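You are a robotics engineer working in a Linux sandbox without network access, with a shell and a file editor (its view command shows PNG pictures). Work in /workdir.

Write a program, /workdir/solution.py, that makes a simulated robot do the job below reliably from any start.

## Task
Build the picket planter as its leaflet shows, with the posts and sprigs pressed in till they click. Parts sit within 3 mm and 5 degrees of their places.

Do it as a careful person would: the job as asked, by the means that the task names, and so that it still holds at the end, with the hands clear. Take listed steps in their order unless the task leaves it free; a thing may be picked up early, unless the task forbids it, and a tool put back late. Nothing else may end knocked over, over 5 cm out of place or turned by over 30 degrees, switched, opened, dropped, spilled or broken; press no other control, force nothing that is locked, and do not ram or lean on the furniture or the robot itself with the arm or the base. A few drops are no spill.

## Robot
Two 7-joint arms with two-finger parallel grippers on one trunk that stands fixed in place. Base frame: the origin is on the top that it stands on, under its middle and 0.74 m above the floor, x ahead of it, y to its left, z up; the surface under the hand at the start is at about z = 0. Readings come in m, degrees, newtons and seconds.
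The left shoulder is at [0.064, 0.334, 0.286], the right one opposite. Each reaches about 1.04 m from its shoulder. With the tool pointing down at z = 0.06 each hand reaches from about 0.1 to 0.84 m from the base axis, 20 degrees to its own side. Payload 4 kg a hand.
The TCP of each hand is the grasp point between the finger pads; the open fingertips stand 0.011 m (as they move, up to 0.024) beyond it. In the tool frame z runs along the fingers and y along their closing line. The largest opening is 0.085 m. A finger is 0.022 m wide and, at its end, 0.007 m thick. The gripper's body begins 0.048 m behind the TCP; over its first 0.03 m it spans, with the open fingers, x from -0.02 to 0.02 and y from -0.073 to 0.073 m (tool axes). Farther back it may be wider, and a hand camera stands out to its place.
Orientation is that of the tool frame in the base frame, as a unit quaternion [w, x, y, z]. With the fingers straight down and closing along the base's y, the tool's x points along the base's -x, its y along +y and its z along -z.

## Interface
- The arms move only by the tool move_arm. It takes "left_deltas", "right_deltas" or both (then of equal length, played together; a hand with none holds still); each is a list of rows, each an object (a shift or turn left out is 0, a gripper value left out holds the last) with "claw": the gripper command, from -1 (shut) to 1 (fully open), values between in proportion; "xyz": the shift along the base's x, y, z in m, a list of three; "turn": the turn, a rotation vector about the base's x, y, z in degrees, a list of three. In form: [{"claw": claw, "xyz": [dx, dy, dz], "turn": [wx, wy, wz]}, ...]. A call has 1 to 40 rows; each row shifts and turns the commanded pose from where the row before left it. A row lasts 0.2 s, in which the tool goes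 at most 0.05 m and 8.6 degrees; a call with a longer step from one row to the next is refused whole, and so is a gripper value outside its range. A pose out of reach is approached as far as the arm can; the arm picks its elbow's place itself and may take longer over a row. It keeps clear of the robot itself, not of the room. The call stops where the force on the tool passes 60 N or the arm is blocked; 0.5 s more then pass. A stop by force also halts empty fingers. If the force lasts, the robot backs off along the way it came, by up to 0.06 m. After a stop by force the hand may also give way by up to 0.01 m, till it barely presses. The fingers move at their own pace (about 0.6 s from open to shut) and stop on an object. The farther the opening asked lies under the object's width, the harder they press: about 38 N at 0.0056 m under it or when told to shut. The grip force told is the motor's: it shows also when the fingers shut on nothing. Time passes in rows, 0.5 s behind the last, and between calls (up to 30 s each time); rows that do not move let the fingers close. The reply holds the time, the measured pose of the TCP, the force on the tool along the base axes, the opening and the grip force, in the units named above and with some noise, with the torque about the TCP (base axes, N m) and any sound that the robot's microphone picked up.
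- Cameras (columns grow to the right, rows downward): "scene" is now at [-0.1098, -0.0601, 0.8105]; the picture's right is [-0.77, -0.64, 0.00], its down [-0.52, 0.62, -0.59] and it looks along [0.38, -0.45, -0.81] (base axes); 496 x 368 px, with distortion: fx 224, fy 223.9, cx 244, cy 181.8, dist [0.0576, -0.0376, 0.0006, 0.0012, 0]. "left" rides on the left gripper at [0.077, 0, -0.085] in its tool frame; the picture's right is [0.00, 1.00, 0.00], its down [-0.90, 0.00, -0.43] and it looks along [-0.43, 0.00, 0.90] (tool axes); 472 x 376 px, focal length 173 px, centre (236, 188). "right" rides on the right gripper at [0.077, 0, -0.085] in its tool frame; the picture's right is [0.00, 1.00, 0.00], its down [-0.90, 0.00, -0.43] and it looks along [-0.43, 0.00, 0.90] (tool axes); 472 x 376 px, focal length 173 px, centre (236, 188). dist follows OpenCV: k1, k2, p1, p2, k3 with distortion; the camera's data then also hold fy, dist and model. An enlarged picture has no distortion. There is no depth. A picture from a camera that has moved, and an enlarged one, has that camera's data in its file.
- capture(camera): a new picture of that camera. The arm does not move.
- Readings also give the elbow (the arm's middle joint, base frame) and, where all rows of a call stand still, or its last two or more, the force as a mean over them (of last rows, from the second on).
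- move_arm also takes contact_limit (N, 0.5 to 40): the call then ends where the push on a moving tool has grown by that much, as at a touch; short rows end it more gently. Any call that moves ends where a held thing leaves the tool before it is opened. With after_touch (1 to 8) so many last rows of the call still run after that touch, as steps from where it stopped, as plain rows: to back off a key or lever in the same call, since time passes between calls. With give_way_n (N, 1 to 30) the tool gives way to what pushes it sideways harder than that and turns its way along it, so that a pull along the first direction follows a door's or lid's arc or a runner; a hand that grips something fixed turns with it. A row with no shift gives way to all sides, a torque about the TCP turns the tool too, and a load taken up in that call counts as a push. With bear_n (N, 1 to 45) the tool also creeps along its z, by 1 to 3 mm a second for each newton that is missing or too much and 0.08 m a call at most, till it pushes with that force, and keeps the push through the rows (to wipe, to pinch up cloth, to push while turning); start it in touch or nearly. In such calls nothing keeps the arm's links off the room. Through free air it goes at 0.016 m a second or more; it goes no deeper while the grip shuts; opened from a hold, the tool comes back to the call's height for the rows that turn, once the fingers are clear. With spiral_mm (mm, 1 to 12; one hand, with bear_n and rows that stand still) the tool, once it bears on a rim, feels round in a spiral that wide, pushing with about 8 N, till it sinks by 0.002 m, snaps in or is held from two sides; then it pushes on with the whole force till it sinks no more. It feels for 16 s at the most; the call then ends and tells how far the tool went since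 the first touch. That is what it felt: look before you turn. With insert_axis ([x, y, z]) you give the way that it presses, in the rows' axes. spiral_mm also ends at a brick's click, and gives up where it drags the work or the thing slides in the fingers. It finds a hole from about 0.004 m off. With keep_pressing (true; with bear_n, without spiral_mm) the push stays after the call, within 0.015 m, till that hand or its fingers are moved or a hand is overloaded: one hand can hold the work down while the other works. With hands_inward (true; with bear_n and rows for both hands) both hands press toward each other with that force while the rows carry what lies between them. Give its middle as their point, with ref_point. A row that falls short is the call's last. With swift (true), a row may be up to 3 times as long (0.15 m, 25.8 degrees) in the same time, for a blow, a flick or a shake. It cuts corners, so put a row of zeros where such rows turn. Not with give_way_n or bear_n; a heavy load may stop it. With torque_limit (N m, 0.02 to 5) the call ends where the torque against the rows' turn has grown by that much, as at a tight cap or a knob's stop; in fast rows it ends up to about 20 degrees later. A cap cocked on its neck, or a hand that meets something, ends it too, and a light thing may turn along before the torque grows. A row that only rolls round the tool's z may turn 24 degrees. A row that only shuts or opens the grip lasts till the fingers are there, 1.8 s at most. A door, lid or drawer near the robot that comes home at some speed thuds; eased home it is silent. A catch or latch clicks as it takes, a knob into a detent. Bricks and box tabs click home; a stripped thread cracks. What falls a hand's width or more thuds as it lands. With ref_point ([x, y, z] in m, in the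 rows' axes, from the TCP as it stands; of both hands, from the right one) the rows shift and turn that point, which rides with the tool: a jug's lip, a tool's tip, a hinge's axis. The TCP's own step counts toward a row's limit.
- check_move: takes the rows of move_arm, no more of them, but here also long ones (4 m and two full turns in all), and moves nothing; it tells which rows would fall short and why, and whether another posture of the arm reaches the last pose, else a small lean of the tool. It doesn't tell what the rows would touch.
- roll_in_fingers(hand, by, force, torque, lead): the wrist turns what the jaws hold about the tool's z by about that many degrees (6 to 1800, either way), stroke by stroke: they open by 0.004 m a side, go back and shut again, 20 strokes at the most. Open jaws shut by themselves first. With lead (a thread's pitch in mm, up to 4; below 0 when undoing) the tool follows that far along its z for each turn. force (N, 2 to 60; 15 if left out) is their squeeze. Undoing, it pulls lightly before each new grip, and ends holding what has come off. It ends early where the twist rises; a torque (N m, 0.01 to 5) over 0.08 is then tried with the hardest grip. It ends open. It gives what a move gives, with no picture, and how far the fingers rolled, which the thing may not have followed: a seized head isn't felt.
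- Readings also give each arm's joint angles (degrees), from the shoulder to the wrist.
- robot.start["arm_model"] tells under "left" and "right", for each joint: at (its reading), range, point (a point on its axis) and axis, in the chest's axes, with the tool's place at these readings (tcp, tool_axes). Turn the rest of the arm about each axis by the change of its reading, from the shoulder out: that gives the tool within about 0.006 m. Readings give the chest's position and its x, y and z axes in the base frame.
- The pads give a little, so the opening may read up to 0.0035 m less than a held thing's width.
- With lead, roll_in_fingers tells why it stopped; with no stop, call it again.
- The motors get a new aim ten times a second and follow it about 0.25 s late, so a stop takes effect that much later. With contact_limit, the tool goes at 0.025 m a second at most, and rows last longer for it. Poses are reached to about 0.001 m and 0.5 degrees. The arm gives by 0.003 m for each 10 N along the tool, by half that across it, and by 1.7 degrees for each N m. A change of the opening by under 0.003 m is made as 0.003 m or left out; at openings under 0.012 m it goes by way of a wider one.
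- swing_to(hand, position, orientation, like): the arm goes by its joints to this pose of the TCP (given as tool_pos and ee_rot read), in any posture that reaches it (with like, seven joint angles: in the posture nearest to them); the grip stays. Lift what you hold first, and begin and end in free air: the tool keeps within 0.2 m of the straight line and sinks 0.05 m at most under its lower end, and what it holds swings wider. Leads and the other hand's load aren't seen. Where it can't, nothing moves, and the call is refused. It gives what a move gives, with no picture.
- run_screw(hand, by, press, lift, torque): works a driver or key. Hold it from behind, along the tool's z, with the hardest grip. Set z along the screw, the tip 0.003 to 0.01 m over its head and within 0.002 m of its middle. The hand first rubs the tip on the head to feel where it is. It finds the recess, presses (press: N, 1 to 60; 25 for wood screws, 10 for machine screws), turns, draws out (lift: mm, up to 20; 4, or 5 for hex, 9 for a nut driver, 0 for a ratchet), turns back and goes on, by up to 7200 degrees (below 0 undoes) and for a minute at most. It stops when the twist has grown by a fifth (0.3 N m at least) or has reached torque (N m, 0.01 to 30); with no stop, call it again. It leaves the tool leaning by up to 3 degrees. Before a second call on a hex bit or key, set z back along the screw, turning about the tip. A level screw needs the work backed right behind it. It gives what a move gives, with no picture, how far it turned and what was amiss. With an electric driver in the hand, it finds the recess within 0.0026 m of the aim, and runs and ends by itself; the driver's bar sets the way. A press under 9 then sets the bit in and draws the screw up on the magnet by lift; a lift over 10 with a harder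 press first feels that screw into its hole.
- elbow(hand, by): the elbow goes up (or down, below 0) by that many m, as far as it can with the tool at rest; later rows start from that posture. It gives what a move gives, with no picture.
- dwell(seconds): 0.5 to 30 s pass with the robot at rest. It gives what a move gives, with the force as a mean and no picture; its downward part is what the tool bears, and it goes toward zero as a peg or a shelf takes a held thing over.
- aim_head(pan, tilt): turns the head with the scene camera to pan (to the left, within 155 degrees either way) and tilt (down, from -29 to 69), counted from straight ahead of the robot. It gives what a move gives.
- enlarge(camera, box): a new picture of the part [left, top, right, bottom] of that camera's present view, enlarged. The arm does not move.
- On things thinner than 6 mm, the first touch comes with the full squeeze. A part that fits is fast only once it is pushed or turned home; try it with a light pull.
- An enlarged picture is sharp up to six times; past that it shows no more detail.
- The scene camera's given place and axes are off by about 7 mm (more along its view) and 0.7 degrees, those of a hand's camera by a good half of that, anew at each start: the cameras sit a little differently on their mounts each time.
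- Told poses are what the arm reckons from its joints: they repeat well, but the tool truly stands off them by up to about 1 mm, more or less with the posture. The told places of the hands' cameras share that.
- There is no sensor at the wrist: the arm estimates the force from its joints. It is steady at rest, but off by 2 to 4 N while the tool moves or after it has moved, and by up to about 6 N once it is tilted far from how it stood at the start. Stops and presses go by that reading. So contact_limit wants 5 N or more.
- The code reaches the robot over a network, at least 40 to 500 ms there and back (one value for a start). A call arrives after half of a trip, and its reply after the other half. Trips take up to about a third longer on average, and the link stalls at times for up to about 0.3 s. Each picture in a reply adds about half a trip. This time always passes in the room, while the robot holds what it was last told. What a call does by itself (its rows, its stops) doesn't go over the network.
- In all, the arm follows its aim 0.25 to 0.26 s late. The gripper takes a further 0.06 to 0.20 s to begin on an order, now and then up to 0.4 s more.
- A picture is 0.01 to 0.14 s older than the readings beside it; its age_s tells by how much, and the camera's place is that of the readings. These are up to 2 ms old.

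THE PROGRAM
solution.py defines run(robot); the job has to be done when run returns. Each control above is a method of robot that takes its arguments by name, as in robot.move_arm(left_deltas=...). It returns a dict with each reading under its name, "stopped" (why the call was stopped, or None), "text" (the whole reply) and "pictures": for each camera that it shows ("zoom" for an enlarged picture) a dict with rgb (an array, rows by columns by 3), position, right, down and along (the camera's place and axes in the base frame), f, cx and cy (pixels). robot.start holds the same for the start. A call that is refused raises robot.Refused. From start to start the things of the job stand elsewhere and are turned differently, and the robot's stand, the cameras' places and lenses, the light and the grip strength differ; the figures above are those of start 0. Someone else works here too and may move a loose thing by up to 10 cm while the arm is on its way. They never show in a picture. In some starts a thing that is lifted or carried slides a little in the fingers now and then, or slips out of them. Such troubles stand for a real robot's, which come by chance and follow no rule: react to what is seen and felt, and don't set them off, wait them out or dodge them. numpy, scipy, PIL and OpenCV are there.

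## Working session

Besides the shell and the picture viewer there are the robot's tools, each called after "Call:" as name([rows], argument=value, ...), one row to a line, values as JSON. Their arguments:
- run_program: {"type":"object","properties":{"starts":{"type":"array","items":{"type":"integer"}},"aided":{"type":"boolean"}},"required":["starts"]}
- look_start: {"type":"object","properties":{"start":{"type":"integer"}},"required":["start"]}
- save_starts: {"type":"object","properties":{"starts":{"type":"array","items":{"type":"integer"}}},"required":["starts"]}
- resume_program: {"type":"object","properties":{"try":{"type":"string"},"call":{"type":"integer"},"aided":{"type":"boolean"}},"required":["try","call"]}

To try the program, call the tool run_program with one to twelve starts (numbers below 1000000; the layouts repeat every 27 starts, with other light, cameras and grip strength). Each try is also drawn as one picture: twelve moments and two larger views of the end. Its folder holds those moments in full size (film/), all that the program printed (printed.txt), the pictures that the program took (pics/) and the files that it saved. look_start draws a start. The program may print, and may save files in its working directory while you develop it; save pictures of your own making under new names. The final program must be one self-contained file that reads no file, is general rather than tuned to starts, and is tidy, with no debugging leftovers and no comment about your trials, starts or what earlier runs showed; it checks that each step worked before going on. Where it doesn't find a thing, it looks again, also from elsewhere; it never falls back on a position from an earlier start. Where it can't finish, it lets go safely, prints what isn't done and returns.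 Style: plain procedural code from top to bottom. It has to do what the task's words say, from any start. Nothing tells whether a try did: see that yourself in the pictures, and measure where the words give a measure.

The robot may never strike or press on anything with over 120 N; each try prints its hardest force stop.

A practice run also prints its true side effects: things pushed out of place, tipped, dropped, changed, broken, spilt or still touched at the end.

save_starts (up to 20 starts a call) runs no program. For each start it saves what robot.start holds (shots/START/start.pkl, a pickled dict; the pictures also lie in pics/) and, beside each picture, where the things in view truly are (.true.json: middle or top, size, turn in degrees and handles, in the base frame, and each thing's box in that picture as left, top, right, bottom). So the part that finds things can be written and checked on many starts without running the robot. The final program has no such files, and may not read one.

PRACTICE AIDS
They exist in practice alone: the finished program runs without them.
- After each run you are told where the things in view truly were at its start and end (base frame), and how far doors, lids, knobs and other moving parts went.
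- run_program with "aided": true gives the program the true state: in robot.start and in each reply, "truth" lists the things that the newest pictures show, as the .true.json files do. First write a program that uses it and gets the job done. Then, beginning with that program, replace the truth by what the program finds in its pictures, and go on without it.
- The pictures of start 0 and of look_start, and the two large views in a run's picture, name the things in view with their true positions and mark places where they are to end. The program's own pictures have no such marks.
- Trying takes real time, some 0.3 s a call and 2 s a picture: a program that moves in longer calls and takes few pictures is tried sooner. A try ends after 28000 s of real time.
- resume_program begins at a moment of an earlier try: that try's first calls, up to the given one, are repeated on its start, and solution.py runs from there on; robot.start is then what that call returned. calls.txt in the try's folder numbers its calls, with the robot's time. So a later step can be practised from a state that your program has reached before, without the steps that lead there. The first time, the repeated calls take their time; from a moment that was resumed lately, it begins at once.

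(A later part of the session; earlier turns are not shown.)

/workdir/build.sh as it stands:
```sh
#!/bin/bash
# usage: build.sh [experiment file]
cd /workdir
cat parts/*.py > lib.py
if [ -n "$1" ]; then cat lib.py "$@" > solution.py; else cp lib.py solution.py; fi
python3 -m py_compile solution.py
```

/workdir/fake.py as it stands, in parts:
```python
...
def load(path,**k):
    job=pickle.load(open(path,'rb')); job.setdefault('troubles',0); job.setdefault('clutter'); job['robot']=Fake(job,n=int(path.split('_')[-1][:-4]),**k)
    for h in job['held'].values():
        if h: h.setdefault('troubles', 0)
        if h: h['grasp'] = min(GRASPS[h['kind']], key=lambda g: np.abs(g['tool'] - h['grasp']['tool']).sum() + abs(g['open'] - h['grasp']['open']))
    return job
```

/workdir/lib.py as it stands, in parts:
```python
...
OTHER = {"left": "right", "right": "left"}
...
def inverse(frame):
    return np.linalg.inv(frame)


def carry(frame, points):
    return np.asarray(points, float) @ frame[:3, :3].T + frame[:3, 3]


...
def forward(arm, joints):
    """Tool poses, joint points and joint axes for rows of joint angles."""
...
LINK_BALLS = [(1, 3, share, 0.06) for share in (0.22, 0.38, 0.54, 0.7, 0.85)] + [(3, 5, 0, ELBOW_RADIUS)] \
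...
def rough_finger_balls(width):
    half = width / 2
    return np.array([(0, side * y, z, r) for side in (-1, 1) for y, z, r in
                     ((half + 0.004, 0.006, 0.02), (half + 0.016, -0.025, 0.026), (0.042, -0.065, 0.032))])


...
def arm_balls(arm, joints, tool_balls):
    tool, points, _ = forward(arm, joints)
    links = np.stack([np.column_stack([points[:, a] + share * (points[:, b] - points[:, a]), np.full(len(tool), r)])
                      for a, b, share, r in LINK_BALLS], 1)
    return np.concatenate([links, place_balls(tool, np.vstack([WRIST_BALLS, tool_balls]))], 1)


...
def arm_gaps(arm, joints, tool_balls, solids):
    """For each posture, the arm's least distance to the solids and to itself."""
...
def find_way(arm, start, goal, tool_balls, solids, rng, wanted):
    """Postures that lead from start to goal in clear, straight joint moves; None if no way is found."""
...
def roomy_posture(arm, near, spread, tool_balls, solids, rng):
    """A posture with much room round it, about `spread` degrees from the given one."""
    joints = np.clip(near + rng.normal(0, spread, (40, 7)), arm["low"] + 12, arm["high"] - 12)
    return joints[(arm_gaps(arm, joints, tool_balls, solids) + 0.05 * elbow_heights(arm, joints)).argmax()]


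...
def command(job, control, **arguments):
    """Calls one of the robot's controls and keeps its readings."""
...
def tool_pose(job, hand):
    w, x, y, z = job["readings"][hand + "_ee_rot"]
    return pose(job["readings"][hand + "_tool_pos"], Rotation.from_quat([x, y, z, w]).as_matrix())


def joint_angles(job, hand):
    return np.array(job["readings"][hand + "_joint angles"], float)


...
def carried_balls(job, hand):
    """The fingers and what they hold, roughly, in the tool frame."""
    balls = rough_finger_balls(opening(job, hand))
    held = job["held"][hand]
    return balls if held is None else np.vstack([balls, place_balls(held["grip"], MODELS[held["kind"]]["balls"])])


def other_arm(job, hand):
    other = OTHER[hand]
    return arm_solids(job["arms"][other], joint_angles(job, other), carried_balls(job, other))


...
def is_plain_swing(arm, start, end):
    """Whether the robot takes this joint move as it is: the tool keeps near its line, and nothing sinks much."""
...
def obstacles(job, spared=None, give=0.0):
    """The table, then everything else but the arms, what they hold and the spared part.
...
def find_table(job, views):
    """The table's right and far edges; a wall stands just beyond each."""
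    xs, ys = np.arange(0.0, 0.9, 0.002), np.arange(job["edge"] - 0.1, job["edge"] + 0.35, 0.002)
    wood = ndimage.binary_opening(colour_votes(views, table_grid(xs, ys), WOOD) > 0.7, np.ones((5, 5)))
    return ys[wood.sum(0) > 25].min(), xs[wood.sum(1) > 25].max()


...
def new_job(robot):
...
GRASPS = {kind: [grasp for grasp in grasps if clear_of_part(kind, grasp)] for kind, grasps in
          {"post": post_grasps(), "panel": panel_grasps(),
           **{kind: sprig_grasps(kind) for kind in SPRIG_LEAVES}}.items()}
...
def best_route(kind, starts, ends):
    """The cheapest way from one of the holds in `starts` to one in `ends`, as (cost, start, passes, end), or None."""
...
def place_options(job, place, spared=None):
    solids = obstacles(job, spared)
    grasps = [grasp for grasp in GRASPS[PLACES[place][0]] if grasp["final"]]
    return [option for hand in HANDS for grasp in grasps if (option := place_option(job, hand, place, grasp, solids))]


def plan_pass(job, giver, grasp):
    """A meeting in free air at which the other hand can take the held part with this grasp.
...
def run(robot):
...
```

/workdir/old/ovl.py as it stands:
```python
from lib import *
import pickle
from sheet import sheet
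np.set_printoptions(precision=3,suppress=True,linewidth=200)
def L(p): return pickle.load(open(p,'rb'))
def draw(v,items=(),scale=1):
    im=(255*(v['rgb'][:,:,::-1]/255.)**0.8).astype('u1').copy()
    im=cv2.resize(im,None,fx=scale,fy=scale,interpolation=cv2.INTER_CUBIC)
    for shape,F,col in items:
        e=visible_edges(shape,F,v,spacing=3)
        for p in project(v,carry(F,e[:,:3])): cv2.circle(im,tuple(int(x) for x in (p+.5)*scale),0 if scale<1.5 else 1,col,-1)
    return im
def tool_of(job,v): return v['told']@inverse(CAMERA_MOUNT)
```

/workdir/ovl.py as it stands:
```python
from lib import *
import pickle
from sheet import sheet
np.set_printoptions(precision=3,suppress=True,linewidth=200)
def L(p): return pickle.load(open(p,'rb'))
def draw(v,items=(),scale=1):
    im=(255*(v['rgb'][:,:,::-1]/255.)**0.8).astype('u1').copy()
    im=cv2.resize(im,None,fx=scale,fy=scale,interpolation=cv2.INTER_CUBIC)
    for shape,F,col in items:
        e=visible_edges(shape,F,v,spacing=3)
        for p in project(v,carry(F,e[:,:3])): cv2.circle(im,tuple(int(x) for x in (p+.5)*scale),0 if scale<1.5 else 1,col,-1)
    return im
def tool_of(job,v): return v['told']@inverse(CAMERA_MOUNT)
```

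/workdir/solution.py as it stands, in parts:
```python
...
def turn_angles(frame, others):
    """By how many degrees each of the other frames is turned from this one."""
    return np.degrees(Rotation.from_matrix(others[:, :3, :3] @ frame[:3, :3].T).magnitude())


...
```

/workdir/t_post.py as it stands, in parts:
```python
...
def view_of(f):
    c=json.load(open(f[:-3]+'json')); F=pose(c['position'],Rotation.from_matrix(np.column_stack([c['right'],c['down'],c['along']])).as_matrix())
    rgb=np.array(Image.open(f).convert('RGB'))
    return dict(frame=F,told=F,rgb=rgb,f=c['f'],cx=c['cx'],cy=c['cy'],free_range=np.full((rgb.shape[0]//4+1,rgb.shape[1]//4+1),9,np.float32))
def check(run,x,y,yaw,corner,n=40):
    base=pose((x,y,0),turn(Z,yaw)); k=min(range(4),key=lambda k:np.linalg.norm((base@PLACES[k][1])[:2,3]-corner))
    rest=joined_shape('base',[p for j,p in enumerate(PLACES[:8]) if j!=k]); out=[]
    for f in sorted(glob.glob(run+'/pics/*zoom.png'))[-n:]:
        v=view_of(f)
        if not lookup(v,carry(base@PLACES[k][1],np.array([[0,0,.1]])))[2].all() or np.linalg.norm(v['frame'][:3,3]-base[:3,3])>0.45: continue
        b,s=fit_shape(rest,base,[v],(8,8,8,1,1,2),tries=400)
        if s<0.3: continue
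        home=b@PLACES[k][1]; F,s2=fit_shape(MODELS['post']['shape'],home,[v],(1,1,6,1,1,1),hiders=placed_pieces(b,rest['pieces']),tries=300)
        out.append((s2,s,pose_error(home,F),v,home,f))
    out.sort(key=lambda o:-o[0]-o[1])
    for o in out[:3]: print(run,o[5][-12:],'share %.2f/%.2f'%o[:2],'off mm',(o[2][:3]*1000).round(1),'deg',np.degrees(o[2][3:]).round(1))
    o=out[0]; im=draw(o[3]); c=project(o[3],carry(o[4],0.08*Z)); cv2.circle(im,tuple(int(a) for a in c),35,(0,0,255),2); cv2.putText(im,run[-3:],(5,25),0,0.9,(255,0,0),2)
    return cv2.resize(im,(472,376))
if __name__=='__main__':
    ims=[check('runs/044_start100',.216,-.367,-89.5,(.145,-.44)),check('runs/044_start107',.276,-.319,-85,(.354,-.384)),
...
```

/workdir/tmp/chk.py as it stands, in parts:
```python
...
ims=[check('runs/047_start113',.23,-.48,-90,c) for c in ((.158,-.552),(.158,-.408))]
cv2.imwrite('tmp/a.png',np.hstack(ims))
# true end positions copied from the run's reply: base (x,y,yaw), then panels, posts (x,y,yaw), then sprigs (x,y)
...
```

```bash
cd /workdir && cat > tmp/w.py <<'EOF'
import sys; sys.path.insert(0,'/workdir')
from ovl import *
import glob
from fake import load
job=load(sorted(glob.glob('runs/029_start45/job_*.pkl'))[0]); arm=job['arms']['right']
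a=np.array([75.3,-12.6,118.6,134.0,-110.7,-36.6,5.8]); b=np.array([64.7,1.3,64.7,106.1,-115.6,10.2,12.7])
for s in np.arange(0,2.6,0.15):
    q=a+s*(b-a); T=forward(arm,q[None])[0][0]; print('%.2f'%s,q.round(0),T[:3,3],T[:3,2])
# how far do real swings end from the posture asked for, and how long do they take
S=[]
for f in glob.glob('runs/0[23]*/swings.pkl')+glob.glob('runs/04*/swings.pkl'):
    S+=[dict(e,run=f) for e in L(f) if e['end'] is not None]
print(len(S))
d=np.array([np.abs(e['like']-e['start']).max() for e in S]); dt=np.array([e['dt'] for e in S]); off=np.array([np.abs(e['like']-e['end']).max() for e in S])
for lo,hi in ((0,5),(5,15),(15,30),(30,50),(50,70),(70,100),(100,150),(150,400)):
    m=(d>=lo)&(d<hi); print(lo,hi,m.sum(),np.percentile(dt[m],[1,10,50]).round(1),'off',np.percentile(off[m],[50,90,99,100]).round(1))
EOF
python3 tmp/w.py; cat t_sw.py | head -40
```

```text
0.00 [  75.  -13.  119.  134. -111.  -37.    6.] [ 0.226 -0.685  0.201] [-0.025 -0.536 -0.844]
0.15 [  74.  -11.  111.  130. -111.  -30.    7.] [ 0.325 -0.681  0.242] [ 0.206 -0.567 -0.798]
0.30 [  72.   -8.  102.  126. -112.  -23.    8.] [ 0.42  -0.654  0.292] [ 0.427 -0.546 -0.72 ]
0.45 [  71.   -6.   94.  121. -113.  -16.    9.] [ 0.506 -0.604  0.348] [ 0.625 -0.472 -0.622]
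0.60 [  69.   -4.   86.  117. -114.   -9.   10.] [ 0.578 -0.532  0.407] [ 0.786 -0.348 -0.51 ]
0.75 [  67.   -2.   78.  113. -114.   -2.   11.] [ 0.632 -0.443  0.464] [ 0.901 -0.181 -0.395]
0.90 [  66.   -0.   70.  109. -115.    6.   12.] [ 0.665 -0.34   0.518] [ 0.959  0.015 -0.283]
1.05 [  64.    2.   62.  105. -116.   13.   13.] [ 0.676 -0.23   0.567] [ 0.958  0.227 -0.178]
1.20 [  63.    4.   54.  101. -117.   20.   14.] [ 0.663 -0.119  0.61 ] [ 0.896  0.436 -0.082]
1.35 [  61.    6.   46.   96. -117.   27.   15.] [ 0.629 -0.012  0.648] [0.779 0.627 0.006]
1.50 [  59.    8.   38.   92. -118.   34.   16.] [0.576 0.083 0.681] [0.614 0.784 0.088]
1.65 [  58.   10.   30.   88. -119.   41.   17.] [0.508 0.162 0.713] [0.414 0.895 0.168]
1.80 [  56.   12.   22.   84. -120.   48.   18.] [0.43  0.221 0.744] [0.194 0.949 0.248]
1.95 [  55.   15.   13.   80. -120.   55.   19.] [0.349 0.258 0.775] [-0.029  0.943  0.331]
2.10 [  53.   17.    5.   75. -121.   62.   20.] [0.269 0.272 0.807] [-0.24   0.877  0.417]
2.25 [  51.   19.   -3.   71. -122.   69.   21.] [0.197 0.263 0.841] [-0.422  0.755  0.502]
2.40 [  50.   21.  -11.   67. -122.   76.   22.] [0.138 0.235 0.875] [-0.564  0.585  0.583]
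2.55 [  48.   23.  -19.   63. -123.   83.   23.] [0.095 0.19  0.907] [-0.657  0.378  0.652]
11438
0 5 639 [0.8 0.9 1. ] off [ 1.   2.5  4.3 19.8]
5 15 1523 [0.9 1.1 1.4] off [ 1.3  5.2 11.7 69.6]
15 30 2388 [1.4 1.7 2.1] off [  1.5   4.7  12.2 181.4]
30 50 2614 [2.1 2.4 3. ] off [  1.5   4.7  12.6 147.6]
50 70 2200 [3.1 3.4 4.1] off [  1.5   4.6  12.  143.7]
70 100 1336 [3.9 4.4 5.2] off [ 1.6  5.3 11.1 56.7]
100 150 490 [5.5 6.  7. ] off [ 1.7  5.5 10.6 84.7]
150 400 248 [ 8.4  8.8 10.5] off [ 2.1  4.8  8.2 13.4]
from fake import *
import glob,sys
np.set_printoptions(precision=2,suppress=True,linewidth=200)
rows=[]
for d in sorted(glob.glob('runs/026*')):
    job=load(sorted(glob.glob(d+'/job_*.pkl'))[0]); S=pickle.load(open(d+'/swings.pkl','rb'))
    for s in S:
        arm=job['arms'][s['hand']]; oth=job['arms'][OTHER[s['hand']]]; line=np.linspace(s['start'],s['like'],12)
        fb=rough_finger_balls(0.03); B=arm_balls(arm,line,fb); sol=arm_solids(oth,s['other'],fb)
        g=gaps(B,sol,0.3); gp=gaps(B,POLE,0.3)
        O=arm_balls(oth,s['other'][None],fb)[0]; t,i=np.unravel_index(g.argmin(),g.shape)
        k=(np.linalg.norm(O[:,:3]-B[t,i,:3],axis=1)-O[:,3]).argmin()
        st='R' if s['end'] is None else 'O' if np.abs(s['end']-s['like']).max()>12 else 'k'
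        rows.append((d,s['n'],s['hand'],st,g.min(),g[0].min(),g[-1].min(),i,k,gp.min(),s))
pickle.dump(rows,open('rows.pkl','wb'))
for lo,hi in zip([0,.02,.03,.04,.05,.06,.07,.08,.1,.15],[.02,.03,.04,.05,.06,.07,.08,.1,.15,9]):
    r=[x[3] for x in rows if lo<=x[4]<hi]; print(lo,hi,{k:r.count(k) for k in 'kRO'})
import collections
print(collections.Counter((x[7],x[8]) for x in rows if x[3]=='R').most_common(12))
for x in rows:
    if x[3]=='O' or x[3]=='R' and 'start3' not in x[0]:
        s=x[-1]; print(x[0][-8:],x[1:4],'gap %.3f %.3f %.3f'%x[4:7],x[7:9],'pole %.3f'%x[9],s['start'].round(0),s['like'].round(0),'' if s['end'] is None else (s['end']-s['like']).round(0))
```

```bash
cd /workdir && cat > tmp/w2.py <<'EOF'
import sys; sys.path.insert(0,'/workdir')
from ovl import *
import glob
from fake import load
np.set_printoptions(precision=2,suppress=True,linewidth=220)
rows=[]
for f in sorted(glob.glob('runs/02[89]*/swings.pkl')+glob.glob('runs/0[34]*/swings.pkl')):
    d=f[:-11]; js=glob.glob(d+'/job_*.pkl')
    job=load(sorted(js)[0])
    for e in L(f):
        if e['end'] is None: continue
        arm=job['arms'][e['hand']]
        A=arm_balls(arm,np.linspace(e['start'],e['like'],21),rough_finger_balls(0.03)); B=arm_balls(arm,np.linspace(e['start'],e['end'],21),rough_finger_balls(0.03))
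        dev=np.linalg.norm(A[:,None,:,:3]-B[None,:,:,:3],axis=-1).min(0).max(0)
        rows.append(dict(e,run=d,hand_dev=dev[len(LINK_BALLS):].max(),link_dev=dev[:len(LINK_BALLS)].max(),arm=arm,other_arm=job['arms'][OTHER[e['hand']]]))
pickle.dump(rows,open('tmp/rows.pkl','wb'))
h=np.array([r['hand_dev'] for r in rows]); l=np.array([r['link_dev'] for r in rows])
print(len(rows),'hand',np.percentile(h,[50,90,99,99.9,100])*1000,'link',np.percentile(l,[50,90,99,99.9,100])*1000)
for r in sorted(rows,key=lambda r:-max(r['hand_dev'],r['link_dev']))[:40]:
    print(r['run'][5:],r['n'],r['hand'][0],'dev %.3f %.3f dt %.1f'%(r['hand_dev'],r['link_dev'],r['dt']),r['start'].round(0),r['like'].round(0),(r['end']-r['like']).round(0),r['stopped'] and 'STOP')
EOF
python3 tmp/w2.py
```

```text
9215 hand [ 1.31  2.94  7.86 15.15 47.29] link [ 2.75  7.69 17.8  28.83 97.74]
034_start30 390 r dev 0.006 0.098 dt 1.8 [ 38. -47. -30.  71.  22.  82.  75.] [ 37. -47. -35.  75.  20.  84.  76.] [ 15.   9. -12.  -0.  20.   9. -16.] None
029_start42 566 r dev 0.047 0.059 dt 4.5 [-133.   52.  -43.   99.    6.   77.  158.] [-71.  41.   0.  99.  12.  97. 106.] [-24.  -4. -18.   7.  -1. -18.  17.] STOP
029_start45 527 l dev 0.003 0.039 dt 1.3 [ 120.  -39.   16.  102.  -38.   59. -158.] [ 126.  -47.   20.  103.  -33.   55. -167.] [-11.   3.   2.  -0. -11.   7.  10.] None
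029_start36 326 l dev 0.029 0.036 dt 4.1 [ 155.   49.   -7.  102.  -34.  108. -125.] [ 167.  -14.  -23.   95.   11.  109. -167.] [-16.  -2. -10.  -0.  -2.  -1.   7.] None
029_start45 526 l dev 0.003 0.036 dt 1.3 [ 126.  -34.   11.  102.  -30.   57. -160.] [ 129.  -41.   16.  102.  -29.   55. -166.] [-9.  2.  0.  0. -9.  4.  8.] None
029_start41 486 l dev 0.008 0.030 dt 2.9 [121. -23.  49.  85.  28.  64. -76.] [117. -39.  30. 135.  60.  94. -64.] [-6.  2. -1.  0. -0. -5.  3.] None
034_start34 10 r dev 0.004 0.029 dt 3.0 [-111.  -29.  -71.  105.  -24.   90.   80.] [-98. -39. -24. 119. -24.  95.  77.] [ 6.  1.  1.  0.  1. -2. -5.] None
028_start23 248 r dev 0.002 0.029 dt 11.8 [-125.  -31.  -78.  136.  -35.   57.  -98.] [-114.  -20.  -74.  132.  -24.   56.  127.] [ 3.  4. -1.  0.  4. -2. -6.] None
042_start40 295 r dev 0.004 0.029 dt 16.0 [ 136.   20.  123.  114.   -4.   60. -146.] [121.  19.  93. 107.   3.  84. 153.] [-0. -4. -4. -0.  3.  0. -5.] None
034_start28 329 r dev 0.004 0.029 dt 2.4 [-125.   27. -124.  100.   28.   60.   67.] [-123.   30. -131.  119.   22.   83.  104.] [ 5.  3.  1.  0.  2.  2. -5.] None
029_start41 10 r dev 0.003 0.029 dt 2.0 [-103.  -30.  -52.  116.  -22.   88.   76.] [-99. -39. -24. 119. -24.  95.  77.] [ 6.  1.  1.  0.  1. -2. -5.] None
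042_start40 283 r dev 0.011 0.029 dt 5.9 [ 39.   3.   4. 102.  18.  72. -39.] [ 109.    8.  106.  103.   -1.   86. -137.] [-6.  4. -1.  0. -3.  0.  5.] None
034_start28 426 r dev 0.001 0.028 dt 1.3 [  70.  -37.  -42.  119.   47.   98. -139.] [  76.  -44.  -45.  117.   52.  102. -152.] [-4. -3.  1. -0. -1. -4.  3.] None
034_start28 425 r dev 0.006 0.027 dt 3.5 [ 66.  13. -27. 129.  28.  96. -98.] [  75.  -34.  -42.  119.   48.  101. -143.] [-4. -3.  0. -0. -1. -4.  4.] None
029_start32 496 r dev 0.002 0.027 dt 1.4 [-136.   19. -124.  130.   48.   56.   44.] [-154.   23. -129.  129.   49.   62.   59.] [ 6.  3.  2.  0.  2.  3. -4.] None
029_start41 512 l dev 0.004 0.026 dt 3.6 [ 101.  -27.  -24.   84.   12.   89. -129.] [  45.  -43.   -1.  104.   33.   96. -146.] [-5. -0.  0.  0. -2. -3.  4.] None
043_start40 24 r dev 0.007 0.026 dt 3.7 [151.  32. 100. 118. -17.  39. -50.] [143.  27. 155. 126. -20.  57. -70.] [-7.  2. -2.  0. -4.  2.  6.] None
028_start6 345 r dev 0.006 0.026 dt 4.9 [132.   3.  87. 103. -19.  83. -88.] [149.  45. 160. 124. -29.  87. -75.] [-5.  1.  0. -0. -1.  3.  4.] None
028_start19 431 l dev 0.004 0.026 dt 2.2 [  83.   52.  -75.   64.   47.   74. -132.] [  59.   50.  -98.   83.   43.   78. -141.] [-1. -3.  5. -0. -5. -3.  4.] None
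042_start40 14 r dev 0.005 0.025 dt 5.5 [ 65.   4.  75. 100. -12.  73.  58.] [140.  33. 153. 119. -10.  82. -29.] [-5.  2. -1. -0. -2.  1.  4.] None
043_start40 14 r dev 0.005 0.025 dt 5.4 [ 65.   5.  76. 100. -13.  74.  59.] [140.  33. 153. 119. -10.  82. -29.] [-5.  2. -1. -0. -2.  1.  5.] None
028_start21 111 r dev 0.002 0.025 dt 1.4 [  78.  -33.   -5.   94.   11.   90. -124.] [  74.  -38.   -3.   88.   16.   95. -128.] [-5. -0.  0. -0. -3. -1.  4.] None
042_start40 24 r dev 0.007 0.025 dt 3.6 [151.  32. 100. 118. -17.  39. -51.] [143.  27. 155. 126. -20.  57. -70.] [-6.  2. -2.  0. -4.  2.  5.] None
034_start51 526 r dev 0.003 0.024 dt 2.5 [-117.   16. -134.  117.   28.   98.  137.] [-124.   47. -130.  120.   34.   94.  152.] [ 3.  2. -1. -0.  1.  2. -4.] None
029_start41 9 r dev 0.002 0.024 dt 1.9 [-116.  -25.  -77.  104.  -22.   84.   79.] [-107.  -33.  -52.  116.  -23.   90.   80.] [ 4.  3. -0. -0.  2. -2. -4.] None
028_start6 657 r dev 0.001 0.024 dt 2.4 [ -16.  -13.  -85.  120.   15.   82. -114.] [ -22.  -15.  -95.  117.   14.   90. -133.] [ 1. -3.  5.  0. -2. -1.  4.] None
034_start52 9 r dev 0.002 0.024 dt 2.6 [-90. -40. -23. 120. -24.  95.  70.] [-86. -29. -43. 115.  -8. 100.  49.] [ 5.  2.  1. -0.  1. -1. -4.] None
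029_start36 108 l dev 0.007 0.024 dt 2.9 [  75.  -38.   64.  104.  -92.   78. -167.] [ 124.  -44.   29.  119.  -59.   80. -167.] [-10.   3.  -0.   0.  -4.   8.   5.] None
028_start21 110 r dev 0.005 0.024 dt 2.9 [ 120.  -12.  -11.  117.    5.   74. -133.] [  84.  -33.   -4.   94.   14.   91. -129.] [-6. -0. -1.  0. -3. -1.  5.] None
028_start26 552 l dev 0.024 0.004 dt 5.2 [  0. -28.   0.  75.   0.  85.  22.] [ 54.   5.  -0. 113. -21.  -2.  78.] [  4.  -0.   4.   0.  13.   0. -13.] None
034_start72 897 r dev 0.002 0.024 dt 3.5 [ -61.  -28. -107.   95.  -11.  101.  -84.] [ -87.  -30. -120.   95.    3.   90. -121.] [ 3. -3.  7. -0. -3.  0.  4.] None
028_start6 653 r dev 0.007 0.024 dt 4.4 [-131.  -33. -121.   74.  -46.   96. -131.] [-131.  -41. -158.   63.   15.   99. -120.] [ 4. -1. 10. -0. -6. -1.  4.] None
029_start45 525 l dev 0.003 0.023 dt 1.4 [ 132.  -24.    3.  102.  -21.   56. -158.] [ 132.  -34.   12.  102.  -24.   55. -164.] [-6.  1. -1.  0. -5.  2.  5.] None
046_start40 23 r dev 0.004 0.023 dt 5.9 [ 67.  10.  56. 101. -27.  98.  -4.] [131.  20. 123. 106. -31.  96. -97.] [-4.  3. -0.  0. -2.  2.  4.] None
029_start42 193 r dev 0.001 0.023 dt 2.8 [-71.  29. -75. 113.  35.  43. -88.] [ -47.   29.  -70.  126.   36.   50. -132.] [ 3. -3.  5. -0. -4. -2.  5.] None
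029_start36 357 r dev 0.006 0.023 dt 10.3 [ -87.  -24. -129.  117.  -23.   50.  149.] [-27. -19. -65. 103. -13.  71. 156.] [ 4.  3. -0. -0.  4. -1. -5.] None
034_start40 636 l dev 0.023 0.013 dt 4.1 [ 38.  14.   5.  94. -19.  70.  59.] [ 54.  14.  -0.  95. -13.  72. -81.] [-4. -2.  4.  1.  6. -5. 85.] STOP
028_start21 382 r dev 0.001 0.023 dt 1.6 [-62. -26. -36. 137.  85. -83. -32.] [-69. -31. -40. 137.  85. -90. -32.] [-5. -2. -1. -0. -0. -4. -0.] None
034_start72 919 r dev 0.008 0.023 dt 4.7 [-128.   18.    3.  114.  -35.   82.   92.] [-94. -24.  52. 125. -13.  74. 151.] [ 4. -3.  1.  0.  2. -1. -4.] None
029_start36 292 r dev 0.002 0.023 dt 6.9 [-104.  -33. -131.   91.  -23.   64.  -25.] [ -96.  -32. -153.   97.  -17.   55. -142.] [ 5. -2.  8.  0. -6.  1.  5.] None
```

```bash
cd /workdir && cat parts/42_colour.py && cat > t_far.py <<'EOF'
from t_post import *
import sys
from multiprocessing import Pool
def first_views(run,n=6):
    vs=[view_of(f) for f in sorted(glob.glob(run+'/pics/*zoom.png'),key=lambda f:int(f.split('/')[-1].split('_')[0]))[:n]]
    return vs
def edge_of(run):
    f=sorted(glob.glob(run+'/pics/*scene.png')) 
    return f
def one(run):
    vs=first_views(run)
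    y=np.mean([v['frame'][1,3] for v in vs])
    out=find_table({'edge':y-0.30},vs)
    return run,int(run.split('start')[1])%27,np.round(out,3)
if __name__=='__main__':
    with Pool(2) as p:
        for r in p.imap(one,sorted(glob.glob('runs/04[478]_*'))+['runs/029_start45','runs/034_start72']): print(r)
EOF
python3 t_far.py
```

```text
# ---------------------------------------------------------------- finding things by colour
# Samples are rows of x, y, z (in a thing's own frame), colour and weight.

LEAF, FRUIT, WHITE, STEM, FOAM, WOOD, NO_STEM, NO_WHITE, HOLLOW = range(9)
WOOD_TINT = (0.23, 0.34)


def ramp(values, start, end):
    return np.clip((values - start) / (end - start), 0, 1)


def colour_masks(view):
    """For each colour, how much each pixel is like it. The table's wood tells the camera's colour cast."""
    if "colours" not in view:
        red, green, bright = tints(view["rgb"], 0.7)
        wood = is_wood(view["rgb"])
        if wood.mean() > 0.1:
            red = red - np.clip(np.median(red[wood]) - WOOD_TINT[0], -0.1, 0.1)
            green = green - np.clip(np.median(green[wood]) - WOOD_TINT[1], -0.1, 0.1)
        stem = ramp(red, 0.13, 0.06) * ramp(red, -0.16, -0.1) * ramp(green, 0.1, 0.19)
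        white = ramp(np.abs(red + 0.01), 0.12, 0.08) * ramp(np.abs(green), 0.22, 0.14) * ramp(bright, 3.7, 4.1)
        view["colours"] = np.float32([
            ramp(green - red, 0.6, 0.9) * ramp(red, -0.12, -0.22) * ramp(green, 0.26, 0.38),
            ramp(red, 0.36, 0.48) * ramp(red + green, 0.9, 1.2),
            white,
            stem,
            ramp(red, -0.08, -0.13) * ramp(green, 0.03, 0.1) * ramp(green - red, 0.9, 0.65),
            ramp(red, 0.06, 0.13) * ramp(red, 0.48, 0.38) * ramp(green, 0.06, 0.16) * ramp(green - red, 0.32, 0.24),
            1 - stem,
            1 - white,
            ramp(cv2.GaussianBlur(bright, (0, 0), 7) - bright, 0.3, 0.7)])
    return view["colours"]


def colour_votes(views, points, colours):
    """How well the points show their colours, as a mean over the views that see them; 0.3 where none does."""
    total, count = 0.09, 0.3
    for view in views:
        rows, columns, seen = lookup(view, points)
        total, count = total + seen * colour_masks(view)[colours, rows, columns], count + seen
    return total / count


def samples_of(colour, weight, points):
    return np.column_stack([points, np.full(len(points), colour), np.full(len(points), weight / len(points))])


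def colour_scores(views, frames, samples):
    points = samples[:, :3] @ np.swapaxes(frames[..., :3, :3], -1, -2) + frames[..., None, :3, 3]
    return colour_votes(views, points, samples[:, 3].astype(int)) @ samples[:, 4] / samples[:, 4].sum()


def varied(basis, frame, steps):
    """The frame, moved by rows of shifts (m) and turns (rad) in the basis's axes."""
    moves = np.tile(np.eye(4), (len(steps), 1, 1))
    moves[:, :3, 3], moves[:, :3, :3] = steps[:, :3], Rotation.from_rotvec(steps[:, 3:]).as_matrix()
    return basis @ moves @ inverse(basis) @ frame


def in_steps(spread):
    """Three shifts (mm) and three turns (degrees) as metres and radians."""
    return np.maximum(np.multiply(spread, [1e-3] * 3 + [np.pi / 180] * 3), 1e-6)


def climb(score, frame, spread, pivot=(0, 0, 0), tries=250):
    """The frame with the best score near the given one, by ever finer random steps, and that score."""
    rng = np.random.default_rng(2)
    for shrink in (1, 0.7, 0.45, 0.3, 0.2, 0.12):
        steps = np.vstack([np.zeros(6), rng.uniform(-1, 1, (tries, 6)) * in_steps(spread) * shrink])
        frames = varied(frame @ pose(pivot), frame, steps)
        scores = score(frames)
        frame = frames[scores.argmax()]
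    return frame, scores.max()


def peaks(grid, values, least, apart, count):
    """The places of the highest values on a grid, at some distance from each other."""
    places, values = grid[values > least], values[values > least]
    found = []
    while len(values) and len(found) < count:
        found.append(places[values.argmax()])
        far = np.linalg.norm(places - found[-1], axis=1) > apart
        places, values = places[far], values[far]
    return found
('runs/044_start100', 19, array([-0.733,  0.678]))
('runs/044_start101', 20, array([-0.485,  0.734]))
('runs/044_start102', 21, array([-0.679,  0.732]))
('runs/044_start103', 22, array([-0.883,  0.74 ]))
('runs/044_start104', 23, array([-0.68 ,  0.736]))
('runs/044_start105', 24, array([-0.887,  0.74 ]))
('runs/044_start106', 25, array([-0.474,  0.73 ]))
('runs/044_start107', 26, array([-0.684,  0.736]))
('runs/044_start108', 0, array([-0.729,  0.678]))
('runs/044_start109', 1, array([-0.834,  0.682]))
('runs/044_start110', 2, array([-0.882,  0.74 ]))
('runs/044_start111', 3, array([-0.69 ,  0.726]))
('runs/047_start112', 4, array([-0.737,  0.68 ]))
('runs/047_start113', 5, array([-0.833,  0.684]))
('runs/047_start114', 6, array([-0.482,  0.73 ]))
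('runs/047_start115', 7, array([-0.485,  0.732]))
('runs/047_start116', 8, array([-0.782,  0.724]))
('runs/047_start117', 9, array([-0.493,  0.742]))
('runs/047_start118', 10, array([-0.787,  0.736]))
('runs/047_start119', 11, array([-0.792,  0.738]))
('runs/047_start120', 12, array([-0.885,  0.73 ]))
('runs/047_start121', 13, array([-0.429,  0.732]))
('runs/047_start122', 14, array([-0.486,  0.736]))
('runs/047_start123', 15, array([-0.891,  0.728]))
('runs/048_start124', 16, array([-0.485,  0.728]))
('runs/048_start125', 17, array([-0.74 ,  0.682]))
('runs/048_start126', 18, array([-0.738,  0.686]))
('runs/029_start45', 18, array([-0.735,  0.684]))
('runs/034_start72', 18, array([-0.743,  0.688]))
```

```bash
cd /workdir && cat > tmp/w3.py <<'EOF'
import sys; sys.path.insert(0,'/workdir')
from ovl import *
import glob
from fake import load
np.set_printoptions(precision=3,suppress=True,linewidth=220)
js=sorted(glob.glob('runs/029_start45/job_*.pkl'),key=lambda f:int(f.split('_')[-1][:-4]))
job=load(js[0]); arm=job['arms']['right']
a=np.array([75.3,-12.6,118.6,134.0,-110.7,-36.6,5.8]); b=np.array([64.7,1.3,64.7,106.1,-115.6,10.2,12.7])
job['readings'].update(job['robot'].out('right',a)); job['readings'].update(job['robot'].out('left',np.array([0.6,-27.9,-0.1,75.1,0.4,84.9,-13.8])))
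job['readings']['right_opening']=0.005; job['readings']['left_opening']=0.0228
job['built']=list(range(10)); job['loose']=[p for p in job['loose'] if p['kind']=='short']; job['troubles']=2
T=tool_pose(job,'right'); c=carry(inverse(T),[0.249,-0.685,0.188]); print('blossom centre in tool',c)
low=[g for g in GRASPS['blossom'] if g['zone']=='low']
g=min(low,key=lambda g:np.linalg.norm(carry(inverse(g['tool']),0.0825*Z)-c)); print(carry(inverse(g['tool']),0.0825*Z),g['pinch'])
job['held']['right']=dict(kind='blossom',grasp=g,grip=inverse(g['tool']),troubles=0)
solids=obstacles(job)+other_arm(job,'right'); balls=carried_balls(job,'right')
print('gap at start',arm_gaps(arm,a[None],balls,solids),'at stop',arm_gaps(arm,b[None],balls,solids))
print('plain to stop',is_plain_swing(arm,a,b), 'stray',(lambda p:np.linalg.norm(p-np.linspace(p[0],p[-1],11),axis=1).max())(forward(arm,np.linspace(a,b,11))[0][:,:3,3]))
ends=[e for e in place_options(job,10) ]
route=best_route('blossom',[dict(hand='right',grasp=g,cost=0)],ends); print([ (p['hand'],p['grasp']['zone']) for p in route[2]])
for seed in range(10):
    job['rng']=np.random.default_rng(seed)
    goal,_,_=plan_pass(job,'right',route[2][0]['grasp'])
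    gp=np.array([arm_gaps(arm,roomy_posture(arm,(a+goal)/2,15,balls,solids,job['rng'])[None],balls,solids)[0] for _ in range(30)])
    w=find_way(arm,a,goal,balls,solids,job['rng'],0.025)
    print(goal.round(0),'mid gap %.3f'%arm_gaps(arm,((a+goal)/2)[None],balls,solids)[0],'detour gaps',np.percentile(gp,[0,10,50]),'way',None if w is None else len(w))
EOF
python3 tmp/w3.py
```

```text
blossom centre in tool [-0.024  0.     0.01 ]
[-0.024  0.     0.01 ] [0.    0.    0.058]
gap at start [0.028] at stop [-0.018]
plain to stop False stray 0.13343473780172646
[('left', 'top')]
[136. -26. 149. 110. -20.  63. -85.] mid gap 0.027 detour gaps [0.05 0.05 0.05] way 3
[  99.  -11.  109.  117.  -15.   59. -105.] mid gap 0.050 detour gaps [0.05 0.05 0.05] way 2
[134. -30. 151. 118. -34.  57. -40.] mid gap 0.045 detour gaps [0.05 0.05 0.05] way 2
[ 40.  32.  53.  92. -34.  91. -92.] mid gap 0.037 detour gaps [0.05 0.05 0.05] way 2
[116. -13. 124. 115. -10.  69. -99.] mid gap 0.050 detour gaps [0.05 0.05 0.05] way 2
[ 82.  11. 114. 120. -34.  64. -13.] mid gap 0.050 detour gaps [0.05 0.05 0.05] way 2
[ 113.  -10.  110.  113.   -7.   83. -123.] mid gap 0.050 detour gaps [0.05 0.05 0.05] way 2
[ 77.   7. 101. 125. -34.  72. -99.] mid gap 0.050 detour gaps [0.05 0.05 0.05] way 2
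[ 149.  -36.  130.   88.    0.   86. -126.] mid gap -0.006 detour gaps [0.05 0.05 0.05] way 2
[ 63.  21.  83. 110. -32.  78. -70.] mid gap 0.050 detour gaps [0.05 0.05 0.05] way 2
```

```bash
cd /workdir && cat > exp/e50.py <<'EOF'

def run(robot):
    job = new_job(robot); arm = job['arms']['right']; home = joint_angles(job, 'right')
    def go(q):
        T = forward(arm, np.array([q], float))[0][0]; x, y, z, w = Rotation.from_matrix(T[:3, :3]).as_quat().tolist(); t0 = job.get('t', 0)
        try: r = command(job, 'swing_to', hand='right', position=T[:3, 3].tolist(), orientation=[w, x, y, z], like=[float(v) for v in q])
        except robot.Refused as e: print('refused', np.round(q), e); return False
        print('goal', T[:3, 3], 'got', np.array(r['right_tool_pos']) - T[:3, 3], 'dq', (joint_angles(job, 'right') - q).round(1), 'F', r['right_contact_force'], 'dt %.1f' % (r['time'] - t0), r['stopped'])
        r = command(job, 'dwell', seconds=0.5); job['t'] = r['time']
        print('     then', np.array(r['right_tool_pos']) - T[:3, 3], 'F', r['right_contact_force']); return True
    np.set_printoptions(precision=3, suppress=True, linewidth=200)
    job['t'] = robot.start['time']
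    for q in ([67.7, -8, 64.4, 113, -110.6, 5.9, 7.6], [64.7, 1.3, 64.7, 116, -115.6, 10.2, 12.7], [67.7, -2.2, 64.4, 107.5, -110.6, 5.9, 7.6]):
        if go(np.array(q)):
            go((home + q) / 2); go(home)
EOF
./build.sh exp/e50.py
```

```text
(no output)
```

Call:
resume_program(try="048_start126", call=522, aided=false)

```text
start 126: the program ran to its end; ended at 1365 s after 13 calls; force stops 0; side effects: pp sprig1 is still touched; picture: runs/052_start126/film.png
truly, at the start (base frame, m): planter base middle [0.245, -0.364, 0.026], turned -90.0 degrees; fence panel middle [0.307, -0.161, 0.053], turned -87.0 degrees; fence panel middle [0.357, -0.158, 0.053], turned -87.0 degrees; fence panel middle [0.407, -0.155, 0.053], turned -87.0 degrees; fence panel middle [0.457, -0.152, 0.053], turned -87.0 degrees; corner post middle [0.249, -0.102, 0.058], turned -87.0 degrees; corner post middle [0.251, -0.144, 0.058], turned -87.0 degrees; corner post middle [0.254, -0.186, 0.058], turned -87.0 degrees; corner post middle [0.256, -0.228, 0.058], turned -87.0 degrees; tall mandarin sprig middle [0.454, -0.409, 0.017], turned -102.0 degrees; blossom sprig middle [0.207, -0.662, 0.018], turned 91.0 degrees; blossom sprig middle [0.086, -0.523, 0.027], turned -138.0 degrees; short mandarin sprig middle [0.448, -0.517, 0.025], turned -143.0 degrees; short mandarin sprig middle [0.23, -0.595, 0.086], turned 90.0 degrees; short mandarin sprig middle [0.398, -0.662, 0.025], turned 62.0 degrees; short mandarin sprig middle [0.31, -0.642, 0.029], turned 30.0 degrees
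truly, at the end (base frame, m): planter base middle [0.245, -0.365, 0.026], turned -90.0 degrees; fence panel middle [0.245, -0.293, 0.068], turned 0.0 degrees; fence panel middle [0.317, -0.365, 0.068], turned 89.0 degrees; fence panel middle [0.245, -0.437, 0.068], turned -180.0 degrees; fence panel middle [0.173, -0.365, 0.068], turned -90.0 degrees; corner post middle [0.317, -0.437, 0.057], turned -180.0 degrees; corner post middle [0.317, -0.293, 0.057], turned 179.0 degrees; corner post middle [0.173, -0.292, 0.057], turned -90.0 degrees; tall mandarin sprig middle [0.245, -0.365, 0.129], turned 4.0 degrees; blossom sprig middle [0.25, -0.685, 0.188], turned 112.0 degrees; blossom sprig middle [0.245, -0.419, 0.113], turned 115.0 degrees; short mandarin sprig middle [0.448, -0.517, 0.025], turned -143.0 degrees; short mandarin sprig middle [0.23, -0.595, 0.086], turned 90.0 degrees; short mandarin sprig middle [0.398, -0.662, 0.025], turned 62.0 degrees; short mandarin sprig middle [0.309, -0.642, 0.029], turned 30.0 degrees; sprig holder middle [0.265, -0.56, 0.014], turned -90.0 degrees
goal [ 0.634 -0.286  0.512] got [-0.  0.  0.] dq [-2.7  0.6 -2.  -0.2  6.1  0.6 -6.7] F [-2.0, 0.7, 2.2] dt 4.9 None
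     then [ 0. -0.  0.] F [-2.0, 0.6, 2.7]
goal [ 0.512 -0.572  0.33 ] got [0. 0. 0.] dq [ 0.2 -0.9 -0.8  0.   2.2 -1.2 -1.7] F [0.4, -0.4, 2.0] dt 2.9 None
     then [0. 0. 0.] F [0.5, -0.4, 2.0]
goal [ 0.226 -0.685  0.201] got [-0.001  0.001  0.001] dq [-3.1 -1.2 -4.3  0.   0.5 -1.8 -1. ] F [1.2, 1.2, 0.6] dt 1.9 None
     then [0.001 0.    0.   ] F [0.8, 1.3, 0.5]
goal [ 0.639 -0.27   0.45 ] got [0.001 0.    0.001] dq [ 0.5  0.1  0.5 -0.1 -0.3  0.   0.1] F [-2.0, 0.6, 0.9] dt 4.7 None
     then [0.001 0.    0.001] F [-2.0, 0.6, 0.9]
goal [ 0.505 -0.567  0.324] got [ 0. -0.  0.] dq [ 0.6 -1.  -0.4 -0.2  1.7 -1.4 -1.5] F [1.2, -0.1, 2.2] dt 2.1 None
     then [0. 0. 0.] F [0.9, 0.3, 1.9]
goal [ 0.226 -0.685  0.201] got [-0.     0.001 -0.   ] dq [-2.8 -1.7 -4.6  0.1  1.4 -2.5 -1.9] F [0.7, 0.7, 1.7] dt 2.0 None
     then [ 0.001  0.001 -0.   ] F [0.7, 0.6, 1.6]
refused [  68.   -2.   64.  108. -111.    6.    8.] it found no way there; nothing moved
```

```bash
cd /workdir && cp final_047.py solution.py && cat > tmp/w4.py <<'EOF'
import sys; sys.path.insert(0,'/workdir')
from ovl import *
np.set_printoptions(precision=2,suppress=True,linewidth=220)
rows=L('tmp/rows.pkl')
D=np.array([np.abs(r['end']-r['start']) for r in rows]); dt=np.array([r['dt'] for r in rows])
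cons=np.array([k>0 and rows[k-1]['n']==r['n']-1 and rows[k-1]['run']==r['run'] and rows[k-1]['hand']==r['hand'] and not r['stopped'] for k,r in enumerate(rows)])
tl=[]
for r in rows:
    T,P,_=forward(r['arm'],np.linspace(r['start'],r['end'],21)); p=T[:,:3,3]
    r['len']=np.linalg.norm(np.diff(p,axis=0),axis=1).sum(); r['stray']=np.linalg.norm(p-np.linspace(p[0],p[-1],21),axis=1).max()
    r['turn']=sum(turn_angles(T[k],T[k+1:k+2])[0] for k in range(20)); r['p']=p
ln=np.array([r['len'] for r in rows]); tn=np.array([r['turn'] for r in rows]); m=D.max(1)
print(cons.sum())
import matplotlib; matplotlib.use('Agg'); import matplotlib.pyplot as plt
f,ax=plt.subplots(1,3,figsize=(16,6))
for a,x,n in zip(ax,(m,ln,tn),('max joint','length','turn')):
    a.scatter(x[cons],dt[cons],s=4,c=ln[cons]); a.set_title(n); a.set_ylim(0,9)
ax[0].set_xlim(0,160)
plt.tight_layout(); plt.savefig('tmp/a.png',dpi=80)
pickle.dump((rows,cons),open('tmp/rows2.pkl','wb'))
EOF
python3 tmp/w4.py
```

```text
4820Traceback (most recent call last):
  File "/workdir/tmp/w4.py", line 14, in <module>
    import matplotlib; matplotlib.use('Agg'); import matplotlib.pyplot as plt
    ^^^^^^^^^^^^^^^^^
ModuleNotFoundError: No module named 'matplotlib'
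```

```bash
cd /workdir && python3 - <<'EOF'
s=open('tmp/w4.py').read()
a=s.index('import matplotlib'); b=s.index('pickle.dump((rows')
s=s[:a]+'''im=np.full((600,1500,3),255,np.uint8)
for k,(x,top,n) in enumerate(((m,160,'max joint 0-160'),(ln,1.2,'length 0-1.2'),(tn,200,'turn 0-200'))):
    for xx,t,l in zip(x[cons],dt[cons],ln[cons]):
        if xx<top and t<9: cv2.circle(im,(int(500*k+490*xx/top),int(595-t*65)),1,(int(255*max(0,1-l/0.7)),0,int(255*min(1,l/0.7))),-1)
    cv2.putText(im,n,(500*k+10,20),0,0.6,(0,0,0))
cv2.imwrite('tmp/a.png',im)
'''+s[b:]
open('tmp/w4.py','w').write(s)
EOF
python3 tmp/w4.py
```

```text
4820
```

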